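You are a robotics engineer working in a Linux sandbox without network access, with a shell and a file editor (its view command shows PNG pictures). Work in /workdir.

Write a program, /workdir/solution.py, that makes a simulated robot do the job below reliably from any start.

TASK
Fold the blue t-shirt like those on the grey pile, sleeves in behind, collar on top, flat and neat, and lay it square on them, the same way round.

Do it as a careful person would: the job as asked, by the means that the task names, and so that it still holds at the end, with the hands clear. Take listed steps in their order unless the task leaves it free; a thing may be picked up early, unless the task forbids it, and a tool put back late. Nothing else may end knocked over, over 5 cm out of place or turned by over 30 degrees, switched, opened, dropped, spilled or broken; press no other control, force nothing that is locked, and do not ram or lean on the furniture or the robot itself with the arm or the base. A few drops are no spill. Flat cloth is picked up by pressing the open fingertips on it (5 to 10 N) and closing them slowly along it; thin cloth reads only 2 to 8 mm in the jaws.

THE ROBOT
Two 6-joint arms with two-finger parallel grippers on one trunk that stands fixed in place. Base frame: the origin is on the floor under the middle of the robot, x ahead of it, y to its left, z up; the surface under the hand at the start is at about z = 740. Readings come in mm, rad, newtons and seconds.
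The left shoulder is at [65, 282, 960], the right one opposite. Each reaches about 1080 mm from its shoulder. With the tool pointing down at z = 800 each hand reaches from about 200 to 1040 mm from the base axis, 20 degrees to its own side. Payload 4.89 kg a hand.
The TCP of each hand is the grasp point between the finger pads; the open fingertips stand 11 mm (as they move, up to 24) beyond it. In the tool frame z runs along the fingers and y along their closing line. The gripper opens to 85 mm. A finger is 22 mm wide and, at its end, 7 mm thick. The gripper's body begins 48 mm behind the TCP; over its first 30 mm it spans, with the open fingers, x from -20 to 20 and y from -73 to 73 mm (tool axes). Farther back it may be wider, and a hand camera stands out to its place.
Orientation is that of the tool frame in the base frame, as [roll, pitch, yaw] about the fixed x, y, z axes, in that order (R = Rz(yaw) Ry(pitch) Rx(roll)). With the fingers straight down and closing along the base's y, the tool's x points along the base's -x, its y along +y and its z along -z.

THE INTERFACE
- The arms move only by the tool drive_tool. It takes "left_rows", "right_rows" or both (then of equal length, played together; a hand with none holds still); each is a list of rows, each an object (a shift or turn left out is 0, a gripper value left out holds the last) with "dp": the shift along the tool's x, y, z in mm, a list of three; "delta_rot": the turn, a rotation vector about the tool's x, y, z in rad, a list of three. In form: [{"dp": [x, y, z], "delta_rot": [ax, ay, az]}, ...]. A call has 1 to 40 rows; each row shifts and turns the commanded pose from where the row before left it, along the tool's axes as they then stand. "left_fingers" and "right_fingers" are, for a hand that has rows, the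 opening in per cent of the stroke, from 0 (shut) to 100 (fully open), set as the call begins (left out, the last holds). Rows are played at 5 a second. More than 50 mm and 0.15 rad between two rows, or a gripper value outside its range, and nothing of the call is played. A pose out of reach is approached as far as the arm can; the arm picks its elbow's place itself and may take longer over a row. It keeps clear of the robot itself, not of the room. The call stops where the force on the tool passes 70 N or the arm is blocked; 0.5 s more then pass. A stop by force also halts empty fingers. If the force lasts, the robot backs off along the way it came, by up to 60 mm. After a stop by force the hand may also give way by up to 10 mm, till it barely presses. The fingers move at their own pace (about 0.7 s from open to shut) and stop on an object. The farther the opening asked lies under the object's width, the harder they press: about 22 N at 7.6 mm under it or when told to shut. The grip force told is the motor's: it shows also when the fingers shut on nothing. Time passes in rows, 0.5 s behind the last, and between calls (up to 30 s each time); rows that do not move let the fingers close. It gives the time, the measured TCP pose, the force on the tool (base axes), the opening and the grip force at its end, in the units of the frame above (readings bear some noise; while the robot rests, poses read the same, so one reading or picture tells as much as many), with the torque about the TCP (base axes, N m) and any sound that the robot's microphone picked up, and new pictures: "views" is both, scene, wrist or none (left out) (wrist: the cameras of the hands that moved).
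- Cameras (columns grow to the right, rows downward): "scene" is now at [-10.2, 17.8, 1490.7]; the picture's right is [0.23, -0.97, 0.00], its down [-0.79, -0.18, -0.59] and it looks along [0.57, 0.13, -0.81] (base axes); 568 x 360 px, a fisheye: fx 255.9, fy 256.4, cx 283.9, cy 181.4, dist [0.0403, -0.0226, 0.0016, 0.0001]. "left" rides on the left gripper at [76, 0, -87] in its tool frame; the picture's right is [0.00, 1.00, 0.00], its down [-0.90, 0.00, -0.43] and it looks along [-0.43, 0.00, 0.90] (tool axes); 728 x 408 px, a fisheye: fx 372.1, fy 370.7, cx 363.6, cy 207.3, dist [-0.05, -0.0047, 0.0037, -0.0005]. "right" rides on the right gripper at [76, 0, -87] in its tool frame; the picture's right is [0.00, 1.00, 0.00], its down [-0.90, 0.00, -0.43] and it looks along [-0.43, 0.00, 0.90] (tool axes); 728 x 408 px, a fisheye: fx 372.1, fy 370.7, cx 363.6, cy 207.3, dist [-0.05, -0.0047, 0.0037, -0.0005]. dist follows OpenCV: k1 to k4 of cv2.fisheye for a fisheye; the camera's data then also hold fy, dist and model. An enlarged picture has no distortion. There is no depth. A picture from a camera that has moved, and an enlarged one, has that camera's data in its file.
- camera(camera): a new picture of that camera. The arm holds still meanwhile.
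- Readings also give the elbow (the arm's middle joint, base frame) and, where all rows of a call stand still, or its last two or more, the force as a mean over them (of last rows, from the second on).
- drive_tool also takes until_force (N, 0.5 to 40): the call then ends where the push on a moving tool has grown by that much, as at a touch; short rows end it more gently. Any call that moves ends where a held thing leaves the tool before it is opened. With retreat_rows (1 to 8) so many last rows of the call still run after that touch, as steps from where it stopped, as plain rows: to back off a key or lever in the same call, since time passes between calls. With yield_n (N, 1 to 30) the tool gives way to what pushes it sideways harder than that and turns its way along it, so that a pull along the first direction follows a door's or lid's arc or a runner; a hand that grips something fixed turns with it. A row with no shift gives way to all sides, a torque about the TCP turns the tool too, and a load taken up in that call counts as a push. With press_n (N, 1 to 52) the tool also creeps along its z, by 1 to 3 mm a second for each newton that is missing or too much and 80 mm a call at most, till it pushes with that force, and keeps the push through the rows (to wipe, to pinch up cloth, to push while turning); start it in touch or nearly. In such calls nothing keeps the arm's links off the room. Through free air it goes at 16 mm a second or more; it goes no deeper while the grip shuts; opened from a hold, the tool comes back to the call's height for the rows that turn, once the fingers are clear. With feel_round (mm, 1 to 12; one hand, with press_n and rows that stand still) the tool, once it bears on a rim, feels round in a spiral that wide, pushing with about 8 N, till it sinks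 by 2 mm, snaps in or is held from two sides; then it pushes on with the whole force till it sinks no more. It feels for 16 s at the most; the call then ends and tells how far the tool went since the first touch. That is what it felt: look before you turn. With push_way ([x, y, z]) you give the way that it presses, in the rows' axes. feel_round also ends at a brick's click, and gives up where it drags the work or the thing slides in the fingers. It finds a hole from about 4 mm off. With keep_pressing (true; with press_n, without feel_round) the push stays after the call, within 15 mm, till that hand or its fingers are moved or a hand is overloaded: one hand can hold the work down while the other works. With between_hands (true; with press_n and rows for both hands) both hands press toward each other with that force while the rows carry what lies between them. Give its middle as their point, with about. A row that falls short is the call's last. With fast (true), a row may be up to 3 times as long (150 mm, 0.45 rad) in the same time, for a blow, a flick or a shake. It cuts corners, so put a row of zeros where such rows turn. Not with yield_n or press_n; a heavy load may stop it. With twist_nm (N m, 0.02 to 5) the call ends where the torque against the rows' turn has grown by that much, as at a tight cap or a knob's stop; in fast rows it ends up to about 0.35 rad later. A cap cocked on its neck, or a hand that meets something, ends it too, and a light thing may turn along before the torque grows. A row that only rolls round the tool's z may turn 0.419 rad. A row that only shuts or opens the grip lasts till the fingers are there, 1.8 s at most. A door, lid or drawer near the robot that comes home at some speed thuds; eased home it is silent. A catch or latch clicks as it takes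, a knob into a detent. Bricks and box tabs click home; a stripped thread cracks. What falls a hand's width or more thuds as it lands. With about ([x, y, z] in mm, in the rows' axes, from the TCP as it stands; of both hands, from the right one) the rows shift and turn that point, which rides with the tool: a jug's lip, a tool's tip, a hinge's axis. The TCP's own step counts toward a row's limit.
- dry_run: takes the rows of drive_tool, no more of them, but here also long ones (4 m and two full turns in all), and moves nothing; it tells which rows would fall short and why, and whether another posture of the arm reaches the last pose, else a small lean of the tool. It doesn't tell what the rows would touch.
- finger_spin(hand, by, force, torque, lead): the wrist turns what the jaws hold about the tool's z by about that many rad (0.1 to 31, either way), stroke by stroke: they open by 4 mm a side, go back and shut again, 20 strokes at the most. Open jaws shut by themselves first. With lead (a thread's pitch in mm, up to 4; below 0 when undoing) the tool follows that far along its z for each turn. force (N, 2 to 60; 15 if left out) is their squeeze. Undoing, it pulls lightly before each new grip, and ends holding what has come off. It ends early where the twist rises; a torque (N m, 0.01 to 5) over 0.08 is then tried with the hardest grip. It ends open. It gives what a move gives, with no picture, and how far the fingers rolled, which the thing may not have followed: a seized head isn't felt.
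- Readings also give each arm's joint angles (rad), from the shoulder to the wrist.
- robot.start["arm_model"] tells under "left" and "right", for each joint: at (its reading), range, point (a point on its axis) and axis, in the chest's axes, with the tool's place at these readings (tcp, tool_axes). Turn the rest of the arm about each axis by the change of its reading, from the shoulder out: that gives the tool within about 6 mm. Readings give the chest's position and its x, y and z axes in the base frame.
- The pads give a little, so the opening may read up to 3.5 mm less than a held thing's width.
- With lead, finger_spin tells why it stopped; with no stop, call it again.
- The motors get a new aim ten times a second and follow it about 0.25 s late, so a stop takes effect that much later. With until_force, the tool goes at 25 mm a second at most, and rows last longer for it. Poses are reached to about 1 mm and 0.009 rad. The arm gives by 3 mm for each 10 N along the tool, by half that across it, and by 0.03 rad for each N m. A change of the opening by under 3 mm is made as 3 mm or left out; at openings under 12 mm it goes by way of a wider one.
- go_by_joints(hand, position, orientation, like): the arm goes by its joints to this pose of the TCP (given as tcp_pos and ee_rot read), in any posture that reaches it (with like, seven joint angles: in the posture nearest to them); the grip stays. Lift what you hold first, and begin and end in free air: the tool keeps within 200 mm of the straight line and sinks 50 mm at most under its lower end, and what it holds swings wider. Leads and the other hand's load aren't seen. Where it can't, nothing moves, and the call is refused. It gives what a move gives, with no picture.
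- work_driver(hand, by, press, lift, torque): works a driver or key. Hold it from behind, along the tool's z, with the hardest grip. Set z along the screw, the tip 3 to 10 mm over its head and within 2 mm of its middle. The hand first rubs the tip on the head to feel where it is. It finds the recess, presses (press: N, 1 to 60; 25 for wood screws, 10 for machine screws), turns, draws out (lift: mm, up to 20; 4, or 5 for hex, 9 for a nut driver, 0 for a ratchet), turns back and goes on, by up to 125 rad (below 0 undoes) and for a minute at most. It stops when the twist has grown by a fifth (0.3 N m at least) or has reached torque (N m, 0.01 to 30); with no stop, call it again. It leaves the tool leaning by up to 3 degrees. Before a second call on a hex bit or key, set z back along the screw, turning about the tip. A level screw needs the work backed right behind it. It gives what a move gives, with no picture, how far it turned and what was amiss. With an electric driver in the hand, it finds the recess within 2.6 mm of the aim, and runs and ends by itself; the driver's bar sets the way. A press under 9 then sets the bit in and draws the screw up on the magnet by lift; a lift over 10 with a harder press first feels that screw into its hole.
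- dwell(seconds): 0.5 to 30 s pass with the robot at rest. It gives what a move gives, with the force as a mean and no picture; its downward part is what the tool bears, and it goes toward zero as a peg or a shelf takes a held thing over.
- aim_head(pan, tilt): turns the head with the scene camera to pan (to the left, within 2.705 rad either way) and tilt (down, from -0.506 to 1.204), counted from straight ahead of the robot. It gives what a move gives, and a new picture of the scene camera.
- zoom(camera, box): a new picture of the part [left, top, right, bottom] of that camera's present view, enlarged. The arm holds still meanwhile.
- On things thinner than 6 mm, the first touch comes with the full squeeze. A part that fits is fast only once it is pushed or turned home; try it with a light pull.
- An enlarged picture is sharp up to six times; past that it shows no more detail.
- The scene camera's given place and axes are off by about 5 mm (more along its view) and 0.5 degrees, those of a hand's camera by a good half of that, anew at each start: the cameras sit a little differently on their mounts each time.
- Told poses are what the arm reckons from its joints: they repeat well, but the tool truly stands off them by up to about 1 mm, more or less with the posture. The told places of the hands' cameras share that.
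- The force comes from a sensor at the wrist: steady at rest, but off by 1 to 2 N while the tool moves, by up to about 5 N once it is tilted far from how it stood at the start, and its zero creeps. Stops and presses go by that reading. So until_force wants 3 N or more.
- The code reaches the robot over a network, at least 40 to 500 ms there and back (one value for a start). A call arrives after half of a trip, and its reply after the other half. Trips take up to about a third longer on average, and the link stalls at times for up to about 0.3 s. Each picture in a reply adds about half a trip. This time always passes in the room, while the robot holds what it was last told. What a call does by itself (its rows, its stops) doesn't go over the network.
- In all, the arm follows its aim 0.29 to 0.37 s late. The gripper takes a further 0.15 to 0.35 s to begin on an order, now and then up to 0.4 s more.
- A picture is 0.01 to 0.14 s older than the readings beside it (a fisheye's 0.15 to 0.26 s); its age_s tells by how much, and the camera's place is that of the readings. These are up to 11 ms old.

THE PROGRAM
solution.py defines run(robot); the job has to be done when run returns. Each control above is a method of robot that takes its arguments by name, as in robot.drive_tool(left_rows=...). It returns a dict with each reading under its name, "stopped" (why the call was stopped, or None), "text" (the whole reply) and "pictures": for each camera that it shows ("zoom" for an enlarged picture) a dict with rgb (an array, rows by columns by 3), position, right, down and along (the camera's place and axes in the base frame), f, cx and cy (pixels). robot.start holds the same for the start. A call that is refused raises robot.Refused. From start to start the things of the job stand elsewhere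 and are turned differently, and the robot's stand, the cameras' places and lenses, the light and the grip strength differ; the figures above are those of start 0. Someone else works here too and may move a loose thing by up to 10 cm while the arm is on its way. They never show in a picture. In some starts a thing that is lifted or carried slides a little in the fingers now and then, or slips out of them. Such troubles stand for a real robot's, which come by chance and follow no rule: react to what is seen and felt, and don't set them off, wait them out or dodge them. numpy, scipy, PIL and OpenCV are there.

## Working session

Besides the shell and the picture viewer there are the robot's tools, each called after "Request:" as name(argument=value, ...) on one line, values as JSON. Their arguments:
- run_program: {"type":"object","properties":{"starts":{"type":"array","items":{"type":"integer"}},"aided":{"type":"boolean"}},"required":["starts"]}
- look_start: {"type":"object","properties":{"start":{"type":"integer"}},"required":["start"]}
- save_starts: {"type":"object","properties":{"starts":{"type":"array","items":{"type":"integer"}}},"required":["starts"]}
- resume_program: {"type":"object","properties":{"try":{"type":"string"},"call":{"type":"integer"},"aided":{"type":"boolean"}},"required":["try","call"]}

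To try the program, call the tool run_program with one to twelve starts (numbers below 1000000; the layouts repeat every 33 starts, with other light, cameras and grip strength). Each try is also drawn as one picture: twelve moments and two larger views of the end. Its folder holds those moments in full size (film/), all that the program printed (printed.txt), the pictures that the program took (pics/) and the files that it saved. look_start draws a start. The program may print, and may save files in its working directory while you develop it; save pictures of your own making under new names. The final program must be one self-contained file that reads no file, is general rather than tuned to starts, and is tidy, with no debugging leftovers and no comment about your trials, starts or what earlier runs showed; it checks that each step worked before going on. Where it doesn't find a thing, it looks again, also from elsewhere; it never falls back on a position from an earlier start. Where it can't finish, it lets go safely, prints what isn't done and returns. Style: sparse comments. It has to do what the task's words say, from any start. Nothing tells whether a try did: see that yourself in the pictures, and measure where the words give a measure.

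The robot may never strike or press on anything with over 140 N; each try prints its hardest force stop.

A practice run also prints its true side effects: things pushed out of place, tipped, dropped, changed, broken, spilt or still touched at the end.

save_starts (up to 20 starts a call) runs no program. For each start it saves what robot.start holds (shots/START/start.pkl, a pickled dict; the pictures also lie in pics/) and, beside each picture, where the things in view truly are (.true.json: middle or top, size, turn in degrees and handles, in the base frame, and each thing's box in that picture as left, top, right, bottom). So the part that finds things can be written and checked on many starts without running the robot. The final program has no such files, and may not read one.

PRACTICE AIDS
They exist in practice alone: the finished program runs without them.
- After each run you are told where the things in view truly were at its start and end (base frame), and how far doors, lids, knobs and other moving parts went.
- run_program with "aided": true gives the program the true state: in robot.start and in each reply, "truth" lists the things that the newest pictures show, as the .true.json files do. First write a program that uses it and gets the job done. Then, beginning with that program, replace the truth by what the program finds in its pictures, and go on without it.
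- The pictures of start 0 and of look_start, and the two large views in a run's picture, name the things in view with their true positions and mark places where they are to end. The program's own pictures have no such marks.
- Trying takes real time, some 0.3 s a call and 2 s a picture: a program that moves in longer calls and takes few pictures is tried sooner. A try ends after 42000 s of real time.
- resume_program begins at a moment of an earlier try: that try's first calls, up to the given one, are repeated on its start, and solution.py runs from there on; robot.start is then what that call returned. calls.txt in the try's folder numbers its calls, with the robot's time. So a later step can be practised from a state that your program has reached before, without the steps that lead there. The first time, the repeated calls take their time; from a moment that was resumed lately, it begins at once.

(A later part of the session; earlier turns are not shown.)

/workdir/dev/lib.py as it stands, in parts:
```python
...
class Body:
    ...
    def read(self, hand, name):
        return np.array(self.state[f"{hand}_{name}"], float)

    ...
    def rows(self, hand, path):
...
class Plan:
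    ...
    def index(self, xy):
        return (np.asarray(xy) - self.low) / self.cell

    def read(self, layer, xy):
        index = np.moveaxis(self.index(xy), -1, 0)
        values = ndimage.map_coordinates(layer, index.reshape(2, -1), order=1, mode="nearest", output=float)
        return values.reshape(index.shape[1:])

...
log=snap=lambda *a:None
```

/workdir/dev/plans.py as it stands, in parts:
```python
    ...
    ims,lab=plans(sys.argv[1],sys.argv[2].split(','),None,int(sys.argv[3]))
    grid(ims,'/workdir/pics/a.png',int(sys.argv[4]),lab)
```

Request:
run_program(starts=[0,4,6,8,9,10,19,12,13,14,16,2], aided=true)

```text
start 0: the program ran to its end; ended at 158 s after 64 calls; force stops 0; side effects: none; picture: runs/009_start0/film.png
truly, at the start (base frame, mm): blue work t-shirt middle [500.0, 47.0, 779.0], its own corners (two of the hem, then the upper outer ends) [[369.0, 63.0, 742.0], [451.0, 56.0, 742.0], [502.0, -23.0, 741.0], [397.0, 149.0, 741.0]], the middle of its top edge [621.0, 62.0, 742.0], 14% lying open; folded work t-shirt middle [472.0, -472.0, 769.0], turned -101.0 degrees; folded work t-shirt middle [488.0, -469.0, 749.0], turned -104.0 degrees
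truly, at the end (base frame, mm): blue work t-shirt middle [567.0, 57.0, 745.0], its own corners (two of the hem, then the upper outer ends) [[385.0, 407.0, 742.0], [758.0, 422.0, 749.0], [602.0, -110.0, 748.0], [270.0, -102.0, 741.0]], the middle of its top edge [571.0, -236.0, 744.0], 78% lying open
Hopeless('the shirt could not be spread flat')

start 4: the program ran to its end; ended at 147 s after 58 calls; force stops 0; side effects: none; picture: runs/009_start4/film.png
truly, at the start (base frame, mm): blue work t-shirt middle [672.0, 48.0, 779.0], its own corners (two of the hem, then the upper outer ends) [[545.0, 87.0, 742.0], [625.0, 65.0, 742.0], [662.0, -21.0, 741.0], [588.0, 166.0, 741.0]], the middle of its top edge [794.0, 43.0, 742.0], 14% lying open; folded work t-shirt middle [663.0, -364.0, 769.0], turned -91.0 degrees; folded work t-shirt middle [680.0, -362.0, 749.0], turned -94.0 degrees
truly, at the end (base frame, mm): blue work t-shirt middle [794.0, 13.0, 745.0], its own corners (two of the hem, then the upper outer ends) [[456.0, -219.0, 756.0], [455.0, 250.0, 743.0], [974.0, 354.0, 748.0], [978.0, -336.0, 754.0]], the middle of its top edge [882.0, 18.0, 742.0], 79% lying open
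Hopeless('the shirt could not be spread flat')

start 6: the program crashed; ended at 112 s after 46 calls; force stops 0; side effects: none; picture: runs/009_start6/film.png
truly, at the start (base frame, mm): blue work t-shirt middle [529.0, 138.0, 779.0], its own corners (two of the hem, then the upper outer ends) [[434.0, 231.0, 742.0], [495.0, 175.0, 742.0], [487.0, 82.0, 741.0], [509.0, 282.0, 741.0]], the middle of its top edge [633.0, 77.0, 742.0], 14% lying open; folded work t-shirt middle [510.0, -376.0, 769.0], turned -85.0 degrees; folded work t-shirt middle [525.0, -366.0, 749.0], turned -88.0 degrees
truly, at the end (base frame, mm): blue work t-shirt middle [410.0, -331.0, 765.0], its own corners (two of the hem, then the upper outer ends) [[830.0, -386.0, 745.0], [405.0, -451.0, 781.0], [214.0, -355.0, 586.0], [309.0, -398.0, 790.0]], the middle of its top edge [239.0, -335.0, 662.0], 29% lying open; folded work t-shirt middle [511.0, -376.0, 769.0], turned -85.0 degrees; folded work t-shirt middle [525.0, -366.0, 749.0], turned -88.0 degrees
Traceback (most recent call last):
  File "solution.py", line 1074, in run
    pattern = job.spread()
  File "solution.py", line 964, in spread
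    if self.turn_over(pattern) or (lined and self.stretch_out()):
                                             ~~~~~~~~~~~~~~~~^^
  File "solution.py", line 778, in stretch_out
    self.lay_out(poses, 110, 770, 850, 490, places)
    ~~~~~~~~~~~~^^^^^^^^^^^^^^^^^^^^^^^^^^^^^^^^^^^
  File "solution.py", line 811, in lay_out
    held = self.pinch(poses, self.shirt, radius)
  File "solution.py", line 663, in pinch
    self.go(dict(low, rows=3), press_n=V['press'])
    ~~~~~~~^^^^^^^^^^^^^^^^^^^^^^^^^^^^^^^^^^^^^^^
  File "solution.py", line 626, in go
    if not b.play(paths, **options) and "until_force" not in options:
           ~~~~~~^^^^^^^^^^^^^^^^^^
  File "solution.py", line 196, in play
    self.state = self.robot.drive_tool(**rows, **extra)
                 ~~~~~~~~~~~~~~~~~~~~~^^^^^^^^^^^^^^^^^
  File "solution.py", line 1004, in g
    t = _time.time(); r = f(**kw); self.n += 1
                          ~^^^^^^
Refused: fast goes without yield_n and press_n

start 8: the program ran to its end; ended at 171 s after 60 calls; force stops 0; side effects: none; picture: runs/009_start8/film.png
truly, at the start (base frame, mm): blue work t-shirt middle [549.0, 87.0, 779.0], its own corners (two of the hem, then the upper outer ends) [[421.0, 123.0, 742.0], [501.0, 103.0, 742.0], [540.0, 18.0, 741.0], [461.0, 203.0, 741.0]], the middle of its top edge [670.0, 85.0, 742.0], 14% lying open; folded work t-shirt middle [515.0, -427.0, 769.0], turned -89.0 degrees; folded work t-shirt middle [532.0, -423.0, 749.0], turned -92.0 degrees
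truly, at the end (base frame, mm): blue work t-shirt middle [483.0, 252.0, 756.0], its own corners (two of the hem, then the upper outer ends) [[516.0, 391.0, 768.0], [354.0, 549.0, 742.0], [503.0, 512.0, 759.0], [451.0, -119.0, 755.0]], the middle of its top edge [514.0, 222.0, 754.0], 37% lying open
Hopeless('the shirt could not be spread flat')

start 9: the program ran to its end; ended at 159 s after 58 calls; force stops 0; side effects: none; picture: runs/009_start9/film.png
truly, at the start (base frame, mm): blue work t-shirt middle [654.0, -30.0, 779.0], its own corners (two of the hem, then the upper outer ends) [[547.0, 48.0, 742.0], [615.0, 1.0, 742.0], [622.0, -92.0, 741.0], [613.0, 109.0, 741.0]], the middle of its top edge [767.0, -75.0, 742.0], 14% lying open; folded work t-shirt middle [649.0, -305.0, 769.0], turned -107.0 degrees; folded work t-shirt middle [663.0, -297.0, 749.0], turned -109.0 degrees
truly, at the end (base frame, mm): blue work t-shirt middle [569.0, 414.0, 762.0], its own corners (two of the hem, then the upper outer ends) [[486.0, 130.0, 742.0], [502.0, 303.0, 767.0], [525.0, 531.0, 741.0], [607.0, 586.0, 749.0]], the middle of its top edge [516.0, 636.0, 784.0], 32% lying open
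Hopeless('the shirt could not be spread flat')

start 10: the program ran to its end; ended at 185 s after 67 calls; force stops 0; side effects: work shirt is still touched; picture: runs/009_start10/film.png
truly, at the start (base frame, mm): blue work t-shirt middle [544.0, -75.0, 779.0], its own corners (two of the hem, then the upper outer ends) [[429.0, -8.0, 742.0], [502.0, -47.0, 742.0], [518.0, -140.0, 741.0], [489.0, 60.0, 741.0]], the middle of its top edge [661.0, -108.0, 742.0], 14% lying open; folded work t-shirt middle [478.0, -469.0, 769.0], turned -92.0 degrees; folded work t-shirt middle [494.0, -468.0, 749.0], turned -94.0 degrees
truly, at the end (base frame, mm): blue work t-shirt middle [606.0, 173.0, 752.0], its own corners (two of the hem, then the upper outer ends) [[452.0, 298.0, 745.0], [706.0, 269.0, 741.0], [717.0, 267.0, 774.0], [601.0, 265.0, 745.0]], the middle of its top edge [595.0, 352.0, 742.0], 35% lying open
Again('the shirt slipped from the fingers')

start 19: the program ran to its end; ended at 101 s after 39 calls; force stops 0; side effects: none; picture: runs/009_start19/film.png
truly, at the start (base frame, mm): blue work t-shirt middle [562.0, 45.0, 779.0], its own corners (two of the hem, then the upper outer ends) [[430.0, 52.0, 742.0], [512.0, 50.0, 742.0], [569.0, -24.0, 741.0], [451.0, 139.0, 741.0]], the middle of its top edge [681.0, 69.0, 742.0], 14% lying open; folded work t-shirt middle [605.0, -388.0, 769.0], turned -87.0 degrees; folded work t-shirt middle [621.0, -380.0, 749.0], turned -89.0 degrees
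truly, at the end (base frame, mm): blue work t-shirt middle [653.0, 119.0, 744.0], its own corners (two of the hem, then the upper outer ends) [[460.0, -244.0, 742.0], [851.0, -215.0, 749.0], [699.0, 296.0, 754.0], [323.0, 277.0, 741.0]], the middle of its top edge [667.0, 426.0, 742.0], 85% lying open
Again('the fold is out of reach')

start 12: the program ran to its end; ended at 130 s after 56 calls; force stops 0; side effects: none; picture: runs/009_start12/film.png
truly, at the start (base frame, mm): blue work t-shirt middle [569.0, 58.0, 779.0], its own corners (two of the hem, then the upper outer ends) [[443.0, 98.0, 742.0], [522.0, 76.0, 742.0], [558.0, -11.0, 741.0], [486.0, 178.0, 741.0]], the middle of its top edge [690.0, 52.0, 742.0], 14% lying open; folded work t-shirt middle [556.0, -387.0, 769.0], turned -102.0 degrees; folded work t-shirt middle [571.0, -384.0, 749.0], turned -104.0 degrees
truly, at the end (base frame, mm): blue work t-shirt middle [761.0, 60.0, 751.0], its own corners (two of the hem, then the upper outer ends) [[746.0, -233.0, 742.0], [687.0, -203.0, 742.0], [576.0, 146.0, 741.0], [705.0, 199.0, 763.0]], the middle of its top edge [777.0, 274.0, 748.0], 46% lying open
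Hopeless('the shirt could not be spread flat')

start 13: the program ran to its end; ended at 165 s after 60 calls; force stops 0; side effects: none; picture: runs/009_start13/film.png
truly, at the start (base frame, mm): blue work t-shirt middle [672.0, -4.0, 779.0], its own corners (two of the hem, then the upper outer ends) [[561.0, 69.0, 742.0], [632.0, 26.0, 742.0], [643.0, -67.0, 741.0], [624.0, 133.0, 741.0]], the middle of its top edge [787.0, -42.0, 742.0], 14% lying open; folded work t-shirt middle [746.0, -445.0, 769.0], turned -88.0 degrees
truly, at the end (base frame, mm): blue work t-shirt middle [909.0, -27.0, 745.0], its own corners (two of the hem, then the upper outer ends) [[1020.0, -450.0, 751.0], [728.0, -172.0, 748.0], [950.0, 333.0, 744.0], [632.0, -124.0, 744.0]], the middle of its top edge [821.0, 208.0, 742.0], 56% lying open
Hopeless('the shirt could not be spread flat')

start 14: the program ran to its end; ended at 155 s after 62 calls; force stops 0; side effects: none; picture: runs/009_start14/film.png
truly, at the start (base frame, mm): blue work t-shirt middle [488.0, 159.0, 779.0], its own corners (two of the hem, then the upper outer ends) [[370.0, 219.0, 742.0], [445.0, 184.0, 742.0], [467.0, 93.0, 741.0], [426.0, 290.0, 741.0]], the middle of its top edge [607.0, 133.0, 742.0], 14% lying open; folded work t-shirt middle [569.0, -362.0, 769.0], turned -84.0 degrees; folded work t-shirt middle [584.0, -351.0, 749.0], turned -87.0 degrees
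truly, at the end (base frame, mm): blue work t-shirt middle [777.0, 166.0, 748.0], its own corners (two of the hem, then the upper outer ends) [[869.0, -268.0, 746.0], [510.0, -26.0, 742.0], [655.0, 466.0, 743.0], [672.0, 210.0, 765.0]], the middle of its top edge [822.0, 423.0, 762.0], 53% lying open
Hopeless('the shirt could not be spread flat')

start 16: the program ran to its end; ended at 156 s after 54 calls; force stops 0; side effects: none; picture: runs/009_start16/film.png
truly, at the start (base frame, mm): blue work t-shirt middle [661.0, 53.0, 779.0], its own corners (two of the hem, then the upper outer ends) [[529.0, 56.0, 742.0], [611.0, 57.0, 742.0], [670.0, -16.0, 741.0], [548.0, 144.0, 741.0]], the middle of its top edge [780.0, 80.0, 742.0], 14% lying open; folded work t-shirt middle [659.0, -391.0, 769.0], turned -69.0 degrees; folded work t-shirt middle [669.0, -386.0, 749.0], turned -72.0 degrees
truly, at the end (base frame, mm): blue work t-shirt middle [775.0, 29.0, 746.0], its own corners (two of the hem, then the upper outer ends) [[425.0, -176.0, 742.0], [460.0, 308.0, 747.0], [951.0, 342.0, 749.0], [925.0, -224.0, 794.0]], the middle of its top edge [843.0, 9.0, 746.0], 74% lying open
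Hopeless('the shirt could not be spread flat')

start 2: the program ran to its end; ended at 97 s after 45 calls; force stops 0; side effects: none; picture: runs/009_start2/film.png
truly, at the start (base frame, mm): blue work t-shirt middle [486.0, 25.0, 779.0], its own corners (two of the hem, then the upper outer ends) [[378.0, 102.0, 742.0], [447.0, 56.0, 742.0], [454.0, -37.0, 741.0], [444.0, 164.0, 741.0]], the middle of its top edge [599.0, -20.0, 742.0], 14% lying open; folded work t-shirt middle [570.0, -281.0, 769.0], turned -93.0 degrees; folded work t-shirt middle [587.0, -282.0, 749.0], turned -96.0 degrees; white washing tub middle [685.0, 690.0, 775.0], turned -4.0 degrees
truly, at the end (base frame, mm): blue work t-shirt middle [414.0, 363.0, 756.0], its own corners (two of the hem, then the upper outer ends) [[375.0, 6.0, 746.0], [521.0, 376.0, 745.0], [392.0, 627.0, 741.0], [375.0, 400.0, 741.0]], the middle of its top edge [478.0, 601.0, 772.0], 29% lying open
Hopeless('the shirt could not be spread flat')
```

```bash
cd /workdir/dev; cat > seq.py <<'E'
"""seq.py run starts... [-s scale] : rows of the snapshots"""
import sys; from tools import *
A=sys.argv[1:]; sc=0.4; first=1
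if '-s' in A: i=A.index('-s'); sc=float(A[i+1]); del A[i:i+2]
if '-f' in A: i=A.index('-f'); first=int(A[i+1]); del A[i:i+2]
run=A[0]; rows=[]
for s in A[1:]:
    fs=sorted(glob.glob(f'/workdir/runs/{run}_start{s}/v[0-9][0-9].png')); fs=fs[first-1:] if first>0 else fs[first:]
    ims=[Image.open(f) for f in fs]; ims=[i.resize((int(i.width*sc),int(i.height*sc)),Image.LANCZOS) for i in ims]
    r=Image.new('RGB',(sum(i.width+3 for i in ims),max(i.height for i in ims))); x=0
    for i,f in zip(ims,fs): r.paste(i,(x,0)); ImageDraw.Draw(r).text((x+2,1),f'{s}:{f[-6:-4]}',fill=(255,0,0),font_size=12); x+=i.width+3
    rows.append(r)
o=Image.new('RGB',(max(r.width for r in rows),sum(r.height+2 for r in rows))); y=0
for r in rows: o.paste(r,(0,y)); y+=r.height+2
o.save('/workdir/pics/a.png'); print(o.size)
E
cat > lg.sh <<'E'
#!/bin/sh
r=$1; shift
for s in "$@"; do echo == $s; grep -v '^#\|^    left\|^    right\|^    T\|^    !\|^V \|^SNAP.*fit' /workdir/runs/${r}_start$s/log.txt | sed 's/array//g; s/  */ /g' | cut -c1-150; done
E
rm -f ../pics/a.png; python3 seq.py 009 0 4 8 9 10 19 -s 0.42
```

```text
(1330, 827)
```

View /workdir/pics/a.png

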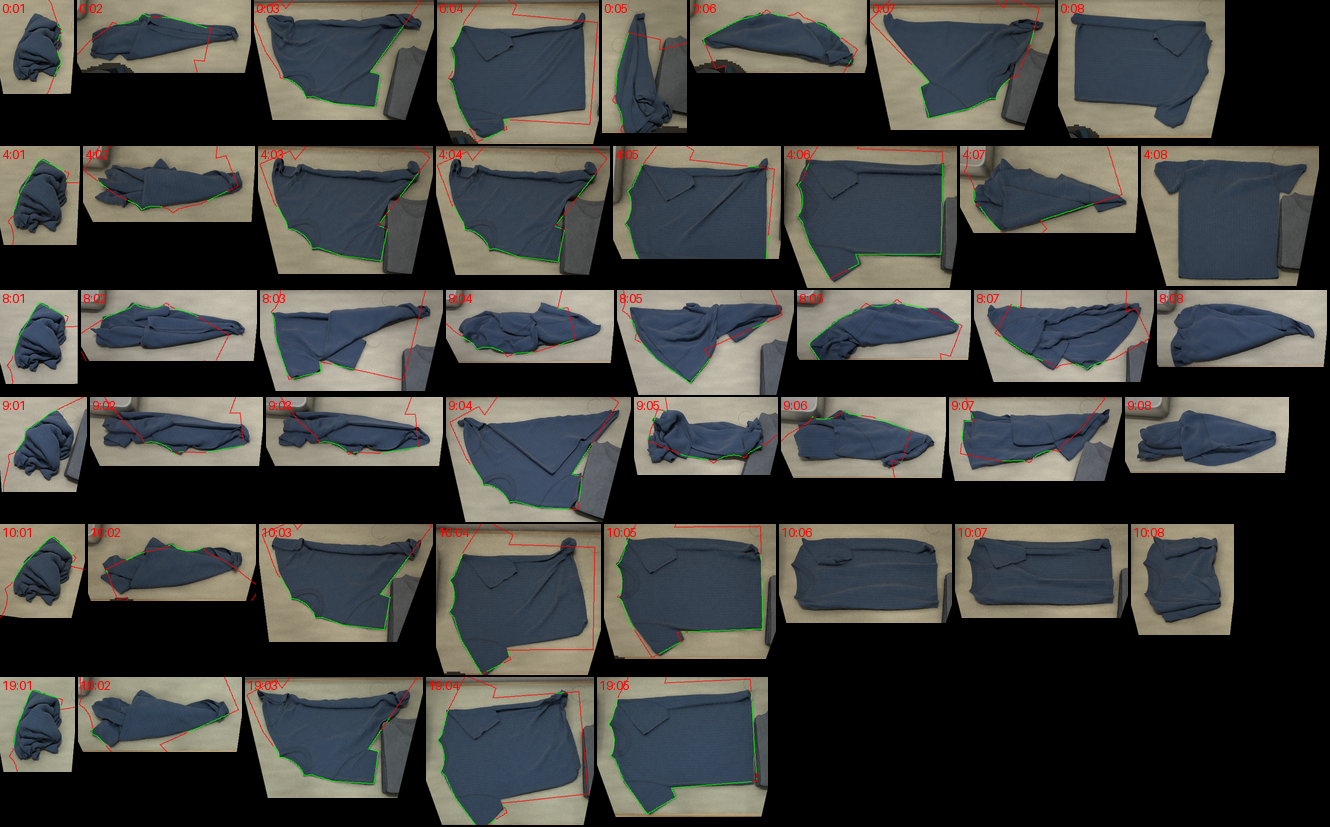

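```bash
cd /workdir/dev; rm -f ../pics/a.png; python3 seq.py 009 6 12 13 14 16 2 -s 0.42; sh lg.sh 009 0 4 10 19
```

```text
(1386, 754)
== 0
SNAP 1 look error [0. 0.]
TOPVIEW pile
 shares [0.78 0.39 0. 0. ] 0.09 front True
 reg [-1.16 5.35] 69 1.0
SNAP 2 look error [0. 0.]
 shares [0.5 0. 0. 0. ] 0.16 front True
 reg [-6.07 9.63] 77 0.99
 reg [-4.16 11.83] 58 0.98
 lay -15 {'left': ([781. , 382.96]), 'right': ([ 781. , -387.04])} back 531.0 lean [0.0, 0.0, 0.0, 0.0, 0.0, 0.0, 0.0, 0.0]
 span 758.1442756842147
 lay -15 {'left': ([781. , 337.04]), 'right': ([ 781. , -421.11])} back 531.0 lean [0.0, 0.0, 0.0, 0.0, 0.0, 0.0]
SNAP 3 look error [0. 0.]
 shares [0. 1. 0. 0.] 0.38 front False
 reg [0.24 3.22] 95 0.99
 reg [-9.88 9.01] 92 0.8
 lay -12 {'left': ([738. , 364.96]), 'right': ([ 765. , -229.04])} back 501.5 lean [0.0, 0.0, 0.0, 0.0, 0.0, 0.0, 0.0, 0.0]
 span 597.6818488082363
 lay -11 {'left': ([738. , 366.3]), 'right': ([ 765. , -230.37])} back 501.5 lean [0.0, 0.0, 0.0, 0.0, 0.0, 0.0]
SNAP 4 look error [-4.82 6.12]
 shares [1. 0.89 0. 0. ] 0.26 front False
 reg [1.59 7.28] 111 0.99
 reg [ 0.01 -5.13] 87 0.99
 lay -10 {'left': ([738. , 374.96]), 'right': ([ 765. , -219.04])} back 501.5 lean [0.0, 0.0, 0.0, 0.0, 0.0, 0.0, 0.0, 0.0]
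 span 631.016408721298
 lay -2 {'left': ([738. , 382.94]), 'right': ([ 765. , -247.01])} back 501.5 lean [0.0, 0.0, 0.0, 0.0, 0.0, 0.0]
AGAIN the shirt slipped from the fingers
SNAP 5 look error [-4.02 7.19]
 shares [0.67 0. 0. 0. ] 0.16 front True
 reg [ 3.01 -6.58] 71 1.0
SNAP 6 look error [-4.02 7.19]
 shares [0.06 0.67 0. 0. ] 0.23 front True
 reg [ 1.63 11.79] 72 1.0
 reg [-0.4 -1.35] 67 0.99
 lay -15 {'left': ([781. , 392.96]), 'right': ([ 781. , -377.04])} back 531.0 lean [0.0, 0.0, 0.0, 0.0, 0.0, 0.0, 0.0, 0.0]
 span 814.5524961624205
 lay -15 {'left': ([781. , 335.24]), 'right': ([ 781. , -479.31])} back 531.0 lean [0.0, 0.0, 0.0, 0.0, 0.0, 0.0]
SNAP 7 look error [-4.02 7.19]
 shares [1. 0. 0. 0.] 0.33 front False
 reg [ 4.59 -7.08] 112 0.99
 reg [7.92 1.38] 79 0.96
 lay -12 {'left': ([765. , 404.96]), 'right': ([ 738. , -189.04])} back 501.5 lean [0.0, 0.0, 0.0, 0.0, 0.0, 0.0, 0.0, 0.0]
 span 615.4618765275685
 lay -9 {'left': ([765. , 415.18]), 'right': ([ 738. , -199.25])} back 501.5 lean [0.0, 0.0, 0.0, 0.0, 0.0, 0.0]
SNAP 8 look error [2.23 4.34]
END Hopeless('the shirt could not be spread flat')
== 4
SNAP 1 look error [0. 0.]
TOPVIEW pile
 shares [0.61 0. 0. 0. ] 0.17 front True
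 reg [ -9.81 -20.07] 73 0.93
SNAP 2 look error [0. 0.]
 shares [0.83 0. 0. 0. ] 0.14 front True
 reg [-15.24 -24.97] 64 0.59
 reg [-16.48 -8.13] 75 0.87
 lay -15 {'left': ([957. , 394.89]), 'right': ([ 957. , -375.11])} back 560 lean [0.0, 0.0, 0.0, 0.0, 0.0, 0.0, 0.0, 0.0]
 span 750.180586621315
 lay -15 {'left': ([957. , 394.98]), 'right': ([ 957. , -355.2])} back 560 lean [0.0, 0.0, 0.0, 0.0, 0.0, 0.0]
SNAP 3 look error [0. 0.]
 shares [1. 1. 0. 0.] 0.4 front False
 reg [-13.01 -18.78] 107 1.0
 reg [-17.21 -7.65] 44 0.05
AGAIN the shirt is not where it was seen
SNAP 4 look error [0. 0.]
 shares [1. 1. 0. 0.] 0.39 front False
 reg [-13.19 -19.1 ] 107 1.0
 reg [-19.44 -8.61] 47 0.09
 lay 1 {'left': ([949. , 446.89]), 'right': ([ 976. , -147.11])} back 645 lean [0.0, 0.0, 0.0, 0.0, 0.0, 0.0, 0.0, 0.2]
 span 628.6494677966915
 lay 23 {'left': ([814. , 463.69]), 'right': ([ 841. , -163.9])} back 577.5 lean [0.0, 0.0, 0.0, 0.0, 0.0, 0.0]
SNAP 5 look error [-13.19 -19.1 ]
 shares [1. 1. 0. 0.81] 0.26 front False
 reg [ 0.05 -4.18] 93 0.68
 reg [-1.3 6.42] 70 0.49
 lay -1 {'left': ([964. , 416.89]), 'right': ([ 991. , -177.11])} back 645 lean [0.0, 0.0, 0.0, 0.0, 0.0, 0.0, 0.0, 0.2]
 span 622.6669427096956
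 lay 21 {'left': ([982.66, 410.92]), 'right': ([ 972.34, -211.2 ])} back 645 lean [0.0, 0.0, 0.0, 0.0, 0.1, 0.1]
SNAP 6 look error [-13.81 -17.97]
 shares [0.44 1. 1. 1. ] 0.59 front True
 reg [ 3.31 -2.99] 65 0.98
SNAP 7 look error [-13.81 -17.97]
 shares [0. 0.78 0. 0. ] 0.19 front True
 reg [-14.23 -21.47] 65 0.51
 reg [ 0.46 15.05] 57 0.81
 lay -15 {'left': ([957. , 374.89]), 'right': ([ 957. , -395.11])} back 560 lean [0.0, 0.0, 0.0, 0.0, 0.0, 0.0, 0.0, 0.0]
 span 707.8741645912597
 lay -15 {'left': ([957. , 383.83]), 'right': ([ 957. , -324.04])} back 560 lean [0.0, 0.0, 0.0, 0.0, 0.0, 0.0]
SNAP 8 look error [-13.81 -17.97]
END Hopeless('the shirt could not be spread flat')
== 10
SNAP 1 look error [0. 0.]
TOPVIEW pile
 shares [0.5 0. 0. 0. ] 0.17 front True
 reg [ 2.75 -12.84] 72 1.0
SNAP 2 look error [0. 0.]
 shares [0.06 0.22 0. 0. ] 0.12 front True
 reg [ -4.48 -16.83] 74 0.66
 reg [ -1.67 -14.43] 88 0.81
 lay -15 {'left': ([797. , 305.04]), 'right': ([ 797. , -464.96])} back 547.0 lean [0.0, 0.0, 0.0, 0.0, 0.0, 0.0, 0.0, 0.0]
 span 748.5734324651188
 lay -15 {'left': ([797. , 294.33]), 'right': ([ 797. , -454.24])} back 547.0 lean [0.0, 0.0, 0.0, 0.0, 0.0, 0.0]
SNAP 3 look error [0. 0.]
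 shares [1. 1. 0. 0.] 0.41 front False
 reg [ 4. -11.04] 100 0.99
 reg [ -7.98 -10.67] 89 0.92
 lay -7 {'left': ([789. , 367.04]), 'right': ([ 816. , -226.96])} back 552.5 lean [0.0, 0.0, 0.0, 0.0, 0.0, 0.0, 0.0, 0.0]
 span 531.8343007950717
 lay -14 {'left': ([789. , 355.51]), 'right': ([ 816. , -175.43])} back 552.5 lean [0.0, 0.0, 0.0, 0.0, 0.0, 0.0]
SNAP 4 look error [ -1.99 -10.85]
 shares [1. 1. 0. 0.] 0.3 front False
 reg [ 1.19 -1.92] 117 0.95
 reg [ 4. -5.97] 89 0.99
 lay -8 {'left': ([789. , 347.04]), 'right': ([ 816. , -246.96])} back 552.5 lean [0.0, 0.0, 0.0, 0.0, 0.0, 0.0, 0.0, 0.0]
 span 597.0054733105853
 lay -8 {'left': ([789. , 348.04]), 'right': ([ 816. , -247.96])} back 552.5 lean [0.0, 0.0, 0.0, 0.0, 0.0, 0.0]
SNAP 5 look error [ 0.6 -14.8]
 shares [1. 0.89 0.71 1. ] 0.52 front True
 tuck [([482.46, 319.94]), ([ 496.72, -284.77])] ('left', 'right') 0
 reg [-3.09 2.33] 110 0.99
 reg [ 1.04 -2.38] 107 0.99
SNAP 6 look error [ -0.42 -14.82]
 first fold [-7. -1. -3. -3. -1. 1. 3. 4. 8. 11. 13. 12. 12. 10. 9. 10.] 0.24178403755868544
 tuck [([761.28, 334.33]), ([ 764.46, -263.27])] ('left', 'right') 0
 reg [-0.52 -0.27] 92 0.92
 reg [-1.89 -2.99] 86 0.99
SNAP 7 look error [ -1.63 -16.45]
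 strip edge [ 24. 23. 16. 9. 5. 1. -5. -7. -12. -14. -14. -16. -15. -10. -7. -9.]
 strip edge [-1. 2. 3. 3. 7. 9. 12. 14. 18. 20. 23. 25. 25. 24. 25. 28.]
 tuck [([746.99, 26.3 ]), ([498.98, 12.44])] ('left', 'right') 0
 reg [8.95 7.2 ] 98 0.9
 reg [3.3 1.57] 97 1.0
SNAP 8 look error [ 4.5 -12.07]
PACKET [607.48 188.17] [0.98 0.19] 324.1097416093506 385.1945966127078 30.660357167649437
PILE [ 480.95 -459.53] [ 1. -0.07]
 reg [ 0.26 -1.89] 49 0.98
END Again('the shirt slipped from the fingers')
== 19
SNAP 1 look error [0. 0.]
TOPVIEW pile
 shares [0.56 0. 0. 0. ] 0.18 front True
 reg [10.41 2.61] 68 1.0
SNAP 2 look error [0. 0.]
 shares [0. 0.89 0. 0. ] 0.13 front True
 reg [9.83 8.47] 77 0.97
 reg [ 0.13 13.55] 63 0.86
 lay -8 {'left': ([871. , 397.19]), 'right': ([ 871. , -372.81])} back 560 lean [0.0, 0.0, 0.0, 0.0, 0.0, 0.0, 0.0, 0.0]
 span 733.1831107541061
 lay -9 {'left': ([871. , 388.78]), 'right': ([ 871. , -344.4])} back 560 lean [0.0, 0.0, 0.0, 0.0, 0.0, 0.0]
SNAP 3 look error [0. 0.]
 shares [0.61 1. 0. 0. ] 0.36 front False
 reg [ 3.96 -0.73] 98 0.99
 reg [-15.31 15.68] 75 0.61
 lay -2 {'left': ([833. , 399.19]), 'right': ([ 860. , -194.81])} back 596.5 lean [0.0, 0.0, 0.0, 0.0, 0.0, 0.0, 0.0, 0.0]
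 span 552.8606114542897
 lay -11 {'left': ([833. , 378.15]), 'right': ([ 860. , -173.78])} back 596.5 lean [0.0, 0.0, 0.0, 0.0, 0.0, 0.0]
SNAP 4 look error [-5.67 7.47]
 shares [1. 1. 0. 0.] 0.28 front False
 reg [21.81 6.22] 115 0.77
 reg [ 7.71 -3.11] 88 0.99
 lay -1 {'left': ([833. , 399.19]), 'right': ([ 860. , -194.81])} back 596.5 lean [0.0, 0.0, 0.0, 0.0, 0.0, 0.0, 0.0, 0.0]
 span 601.9312084911057
 lay 0 {'left': ([833. , 402.65]), 'right': ([ 860. , -198.27])} back 596.5 lean [0.0, 0.0, 0.0, 0.0, 0.0, 0.0]
SNAP 5 look error [9.09 9.03]
 shares [1. 1. 1. 1.] 0.63 front True
END Again('the fold is out of reach')
```

View /workdir/pics/a.png

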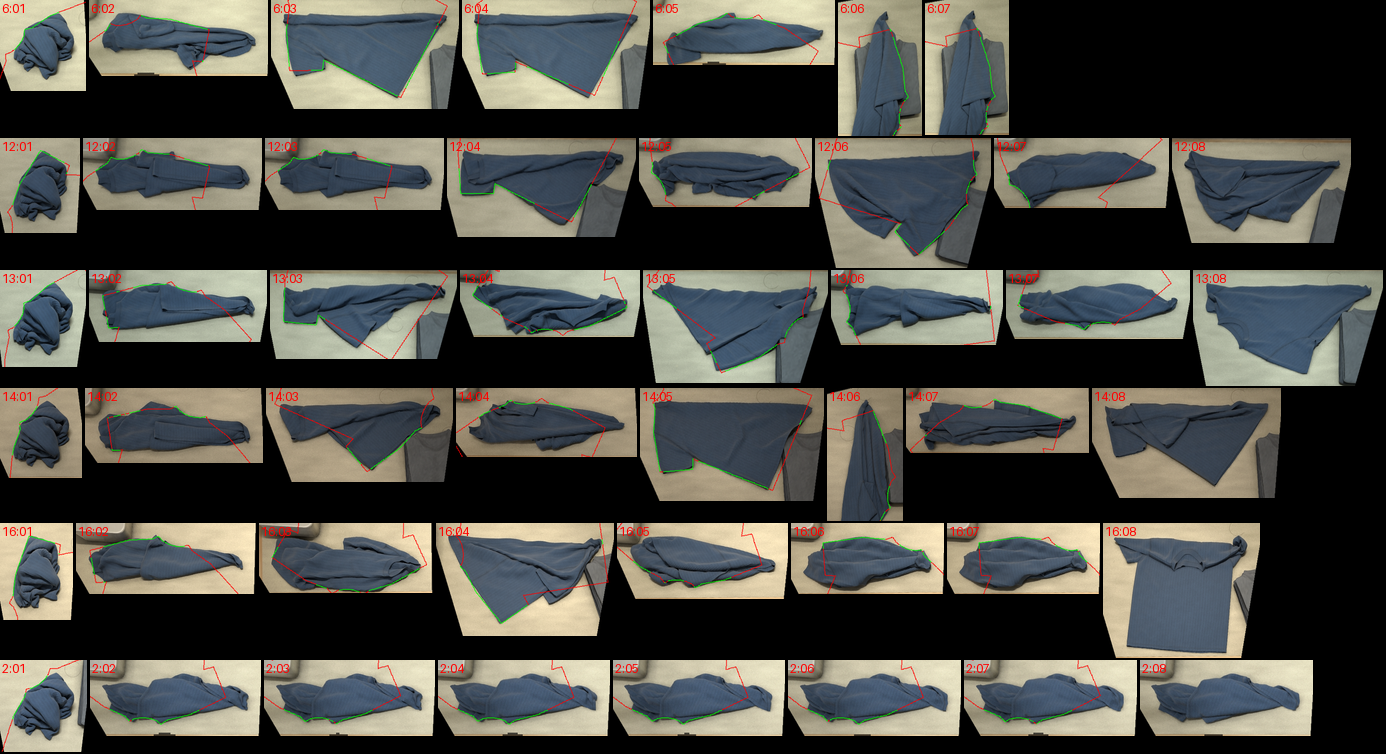

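```bash
cd /workdir/dev; rm -f ../pics/a.png; python3 seq.py 009 10 -s 1.0 -f 5; grep -n "views': 'scene'" ../runs/009_start10/log.txt | cut -c1-150 | tail -9; tail -22 ../runs/009_start10/log.txt | cut -c1-170
```

```text
(1492, 325)
74:#20 drive_tool {'left_rows': 10, 'right_rows': 10, 'views': 'scene', 'left_fingers': 37.65, 'right_fingers': 37.65, 'fast': True} real 77/707 clock
116:#29 drive_tool {'left_rows': 10, 'right_rows': 10, 'views': 'scene', 'left_fingers': 37.65, 'right_fingers': 37.65, 'fast': True} real 47/1099 clo
158:#38 drive_tool {'left_rows': 10, 'right_rows': 10, 'views': 'scene', 'left_fingers': 37.65, 'right_fingers': 37.65, 'fast': True} real 44/1347 clo
185:#44 drive_tool {'left_rows': 9, 'right_rows': 9, 'views': 'scene', 'fast': True} real 41/1441 clock 122.5
193:#46 drive_tool {'left_rows': 10, 'right_rows': 10, 'views': 'scene', 'left_fingers': 37.65, 'right_fingers': 37.65, 'fast': True} real 24/1506 clo
219:#52 drive_tool {'left_rows': 9, 'right_rows': 9, 'views': 'scene', 'fast': True} real 49/1637 clock 142.2
227:#54 drive_tool {'left_rows': 10, 'right_rows': 10, 'views': 'scene', 'left_fingers': 37.65, 'right_fingers': 37.65, 'fast': True} real 23/1700 clo
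254:#60 drive_tool {'left_rows': 12, 'right_rows': 12, 'views': 'scene', 'fast': True} real 36/1833 clock 166.3
262:#62 drive_tool {'left_rows': 11, 'right_rows': 11, 'views': 'scene', 'left_fingers': 37.65, 'right_fingers': 37.65, 'fast': True} real 24/1893 clo
#62 drive_tool {'left_rows': 11, 'right_rows': 11, 'views': 'scene', 'left_fingers': 37.65, 'right_fingers': 37.65, 'fast': True} real 24/1893 clock 174.3
    left [423.3, 383.6, 1268.5] F [-0.3, -0.8, -0.2] w 32.0 g 0.0
    right [383.3, -329.9, 1271.3] F [0.0, 0.1, 0.0] w 32.4 g 0.1
    T [[452, 298, 745], [706, 270, 741], [717, 267, 774], [601, 265, 745]] neck [597, 354, 742] open 0.35 top 781.0
#63 zoom {'camera': 'scene', 'box': [145, 144, 275, 262]} real 1/1894 clock None
SNAP 8 look error [  4.5  -12.07]
PACKET [607.48 188.17] [0.98 0.19] 324.1097416093506 385.1945966127078 30.660357167649437
PILE [ 480.95 -459.53] [ 1.   -0.07]
#64 drive_tool {'right_rows': 6, 'views': 'wrist', 'right_fingers': 58.82, 'fast': True} real 2/1896 clock 177.7
    right [432.5, 156.0, 973.9] F [0.2, -0.1, 0.2] w 50.4 g 0.1
    T [[452, 298, 745], [706, 270, 741], [717, 267, 774], [601, 265, 745]] neck [597, 354, 742] open 0.35 top 781.0
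   reg [ 0.26 -1.89] 49 0.98
#65 drive_tool {'right_rows': 4, 'fast': True} real 5/1901 clock 179.9
    right [433.6, 153.3, 783.1] F [0.3, 0.3, 0.3] w 50.4 g 0.1
    T [[452, 298, 745], [706, 270, 741], [717, 267, 774], [601, 265, 745]] neck [597, 354, 742] open 0.35 top 781.0
#66 drive_tool {'right_rows': 3, 'press_n': 7.0} real 15/1916 clock 181.6
    right [433.6, 153.6, 775.3] F [0.1, 0.1, 1.1] w 50.4 g 0.1
    T [[452, 298, 745], [706, 270, 741], [717, 267, 774], [601, 265, 745]] neck [597, 354, 742] open 0.35 top 781.0
#67 drive_tool {'right_rows': 4, 'press_n': 7.0, 'right_fingers': 0} real 30/1946 clock 185.2
    right [433.8, 153.8, 766.3] F [-0.9, -1.0, 7.1] w 0.0 g 33.6
    T [[452, 298, 745], [706, 269, 741], [717, 267, 774], [601, 265, 745]] neck [595, 352, 742] open 0.35 top 781.0
END Again('the shirt slipped from the fingers')
```

View /workdir/pics/a.png

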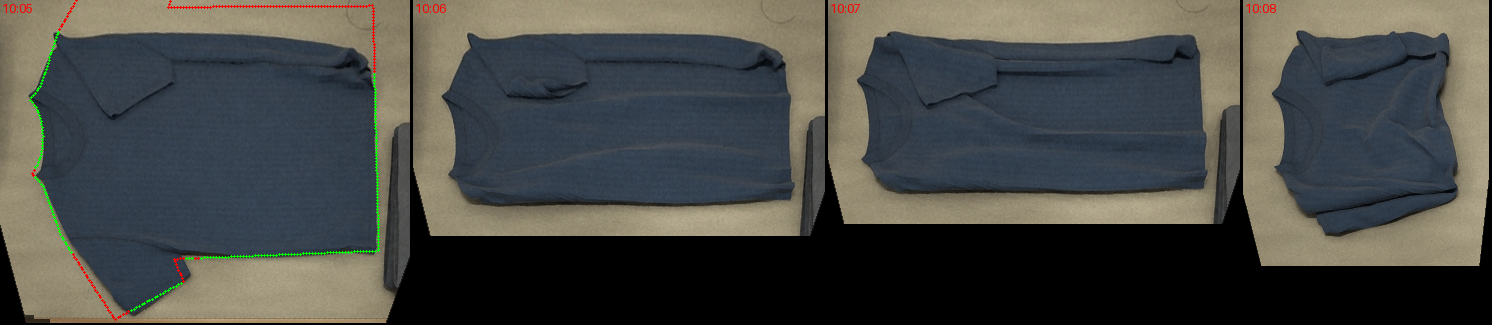

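```bash
cd /workdir/runs; for s in 0 2 6 8 9 12 13 14 16; do echo "== $s"; python3 - $s <<'E'
import re,sys
L=open(f'/workdir/runs/009_start{sys.argv[1]}/log.txt').read().split('\n#')
out=[];prev=[]
for k,b in enumerate(L):
    W=re.findall(r'(left|right) \[(.*?)\] F \[(.*?)\] w ([\d.]+)',b)
    if "fingers': 0" in b.split('\n')[0]: out.append('P('+','.join(f"{w[3]}/{w[2].split(', ')[2]}N" for w in W)+')')
    elif W and all(float(w[3])<15 for w in W): out.append(','.join(w[3] for w in W)+('s' if 'until' in b else ''))
    for m in re.findall(r'AGAIN (.*)',b): out.append('<'+m[:24]+'>')
    for m in re.findall(r'span (\d+)',b): out.append('['+m+']')
print(' '.join(out))
E
done; grep -B12 -m1 AGAIN 009_start2/log.txt | cut -c1-200; grep -B14 -m1 'AGAIN the shirt sl' 009_start0/log.txt | cut -c1-160
```

```text
== 0
P(6.1/7.1N) 4.8 P(5.1/4.4N,7.2/8.6N) 2.9,7.2 2.9,7.2s [758] 2.9,7.2 P(4.0/8.8N,4.4/8.3N) 4.0,4.0 4.0,4.0s [597] 4.0,4.0 P(4.8/5.6N,6.8/8.3N) 4.4,3.6 2.1,3.6s [631] 0.0,3.6 <the shirt slipped from t> P(4.8/6.0N) 4.4 P(4.0/5.2N,4.8/6.6N) 4.0,4.4 4.0,4.4s [814] 4.0,4.4 P(4.4/6.2N,3.6/5.6N) 4.4,3.6 4.4,3.6s [615] 4.4,3.6
== 2
P(2.9/6.3N) 2.9 <the shirt is not where i> P(0.0/8.2N,4.8/7.1N) <the shirt slipped from t> P(0.0/7.9N,4.4/9.1N) <the shirt slipped from t> P(0.0/4.9N,4.0/9.2N) <the shirt slipped from t> P(0.0/8.1N,4.0/7.1N) <the shirt slipped from t> P(0.0/7.7N,4.8/6.8N) <the shirt slipped from t>
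== 6
P(6.7/7.2N) 3.3 P(5.2/7.7N,4.4/5.2N) 4.8,4.4 4.8,4.4s [740] 4.8,4.4 <the shirt is not where i> P(4.1/7.5N) 3.3 P(3.0/2.3N,5.2/8.6N) 3.0,4.4 1.5,4.4s [818] 0.0,4.8 <the shirt slipped from t> <the shirt is not where i>
== 8
P(5.2/8.1N) 5.2 P(2.0/19.4N,6.0/7.7N) 2.0,6.0 2.0,6.0s [764] 2.0,6.0 P(4.4/7.4N) 3.6 P(4.8/8.2N,6.4/6.9N) 4.4,6.4 4.0,6.4s [735] 4.0,6.4 P(4.0/6.2N) 2.0 P(7.2/6.5N,4.0/6.6N) 6.4,2.8 6.4,2.8s [774] 6.4,2.8 P(3.6/6.8N) 4.0
== 9
P(4.4/6.9N) 4.4 P(0.0/7.0N,2.3/6.0N) <the shirt slipped from t> P(6.0/6.7N,3.9/6.8N) 4.8,3.2 4.8,3.2s [813] 4.8,2.8 P(3.9/6.8N,5.3/7.3N) 3.7,4.8 <the way is not clear> 3.7,4.8 P(6.4/7.2N) 6.0 P(1.6/7.8N,7.1/6.8N) 1.6,6.9 1.6,6.9s [695] 1.6,7.1 P(3.7/6.6N) 3.7
== 12
P(4.8/5.9N) 4.8 <the shirt is not where i> P(1.1/7.8N,5.9/7.0N) 1.1,5.9 1.1,5.6s [792] 1.1,5.9 P(1.7/7.1N) 1.7 P(2.0/7.6N,3.9/7.1N) 2.0,3.9 2.0,3.9s [739] 2.0,3.9 P(2.5/7.5N) 2.5 P(3.9/9.3N,4.5/6.6N) 3.9,4.5 3.9,4.5s [747] 3.9,4.5
== 13
P(4.3/10.8N) 4.3 P(4.8/11.3N,6.0/10.2N) 4.1,5.6 4.3,5.6s [725] 4.3,5.6 P(7.6/10.9N) 6.9 P(4.3/11.7N,4.8/10.3N) 4.3,4.3 4.3,4.8s [773] 4.3,4.3 P(4.1/10.4N) 4.1 P(6.9/9.5N) 4.3 P(5.2/10.0N,4.1/9.1N) 4.8,4.1 4.8,4.1s [793] 4.8,4.1
== 14
P(5.5/7.8N) 5.2 P(4.9/4.4N,4.1/7.0N) 4.3,4.1 4.3,4.1s [753] 4.9,4.1 P(3.2/6.0N) 2.9 P(2.3/5.7N,4.3/7.0N) 2.3,4.1 2.3,4.1s [806] 2.3,4.1 P(5.5/9.4N,6.4/8.5N) 4.9,4.9 2.3,4.3s [619] 0.0,3.5 <the shirt slipped from t> P(4.1/6.9N) 4.1 P(6.1/7.4N,4.1/7.7N) 5.5,4.1 5.5,4.1s [780] 5.5,4.1
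== 16
P(6.5/6.2N) 6.5 P(5.6/9.2N) 2.5 P(3.7/6.5N,3.1/6.5N) 1.9,3.1 1.9,3.7s [791] 1.9,3.1 P(3.1/7.1N) 3.1 P(7.1/8.0N) 7.1 <the shirt is not where i> P(4.0/9.0N,7.8/11.0N) 4.0,7.1 4.0,7.1s [651] 4.0,7.1
    right [380.0, -329.7, 1270.2] F [0.2, 0.0, -0.6] w 85.1 g 0.0
    T [[378, 10, 742], [521, 376, 745], [392, 627, 741], [375, 400, 741]] neck [478, 601, 772] open 0.28 top 802.0
#12 zoom {'camera': 'scene', 'box': [100, 184, 303, 269]} real 1/268 clock None
SNAP 2 look error [0. 0.]
SNAP 2 fit error [0. 0.]
   shares [0.94 1.   0.   0.  ] 0.18 front True
#13 drive_tool {'left_rows': 5, 'right_rows': 5, 'views': 'wrist', 'left_fingers': 49.41, 'right_fingers': 49.41, 'fast': True} real 3/271 clock 27.1
    left [482.2, 674.5, 976.6] F [0.4, -0.2, 0.1] w 42.0 g 0.1
    right [392.9, 14.0, 975.1] F [-0.2, 0.2, -0.7] w 42.0 g 0.1
    T [[378, 10, 742], [521, 376, 745], [392, 627, 741], [375, 400, 741]] neck [478, 601, 772] open 0.28 top 802.0
   reg [-4.4  -8.78] 45 0.31
   reg [2.36 0.98] 63 1.0
AGAIN the shirt is not where it was seen
    left [235.9, 333.5, 1366.4] F [0.0, -0.3, -0.9] w 4.4 g 3.3
    right [265.6, -227.8, 1366.9] F [0.6, 0.7, -0.5] w 3.6 g 21.4
    T [[286, -235, 899], [265, -243, 1337], [191, 288, 1187], [239, 291, 809]] neck [265, 379, 1169] open 0.14 top 1361.0
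#36 drive_tool {'left_rows': 6, 'right_rows': 6, 'until_force': 4.0} real 28/1066 clock 88.8
    left [236.9, 372.4, 1368.6] F [0.1, 0.4, -0.3] w 2.1 g 1.5
    right [267.2, -263.7, 1367.7] F [0.5, -0.2, -1.1] w 3.6 g 22.4
    ! stopped in row 5 (right hand): the force on the tool changed by as much as was asked; the commanded pose now lies on the row's line, as far along as the t
    T [[287, -444, 947], [267, -279, 1338], [193, -99, 867], [278, -72, 741]] neck [240, 30, 750] open 0.15 top 1363.0
   span 631.016408721298
   lay -2 {'left': array([738.  , 382.94]), 'right': array([ 765.  , -247.01])} back 501.5 lean [0.0, 0.0, 0.0, 0.0, 0.0, 0.0]
#37 drive_tool {'left_rows': 14, 'right_rows': 14, 'fast': True} real 58/1124 clock 92.5
    left [735.7, 380.0, 770.4] F [0.0, -0.3, 0.0] w 0.0 g 18.1
    right [764.4, -246.5, 774.3] F [-1.6, 0.1, 2.5] w 3.6 g 21.9
    T [[347, -296, 796], [764, -261, 745], [274, -281, 801], [278, -327, 741]] neck [182, -271, 757] open 0.27 top 814.0
AGAIN the shirt slipped from the fingers
```

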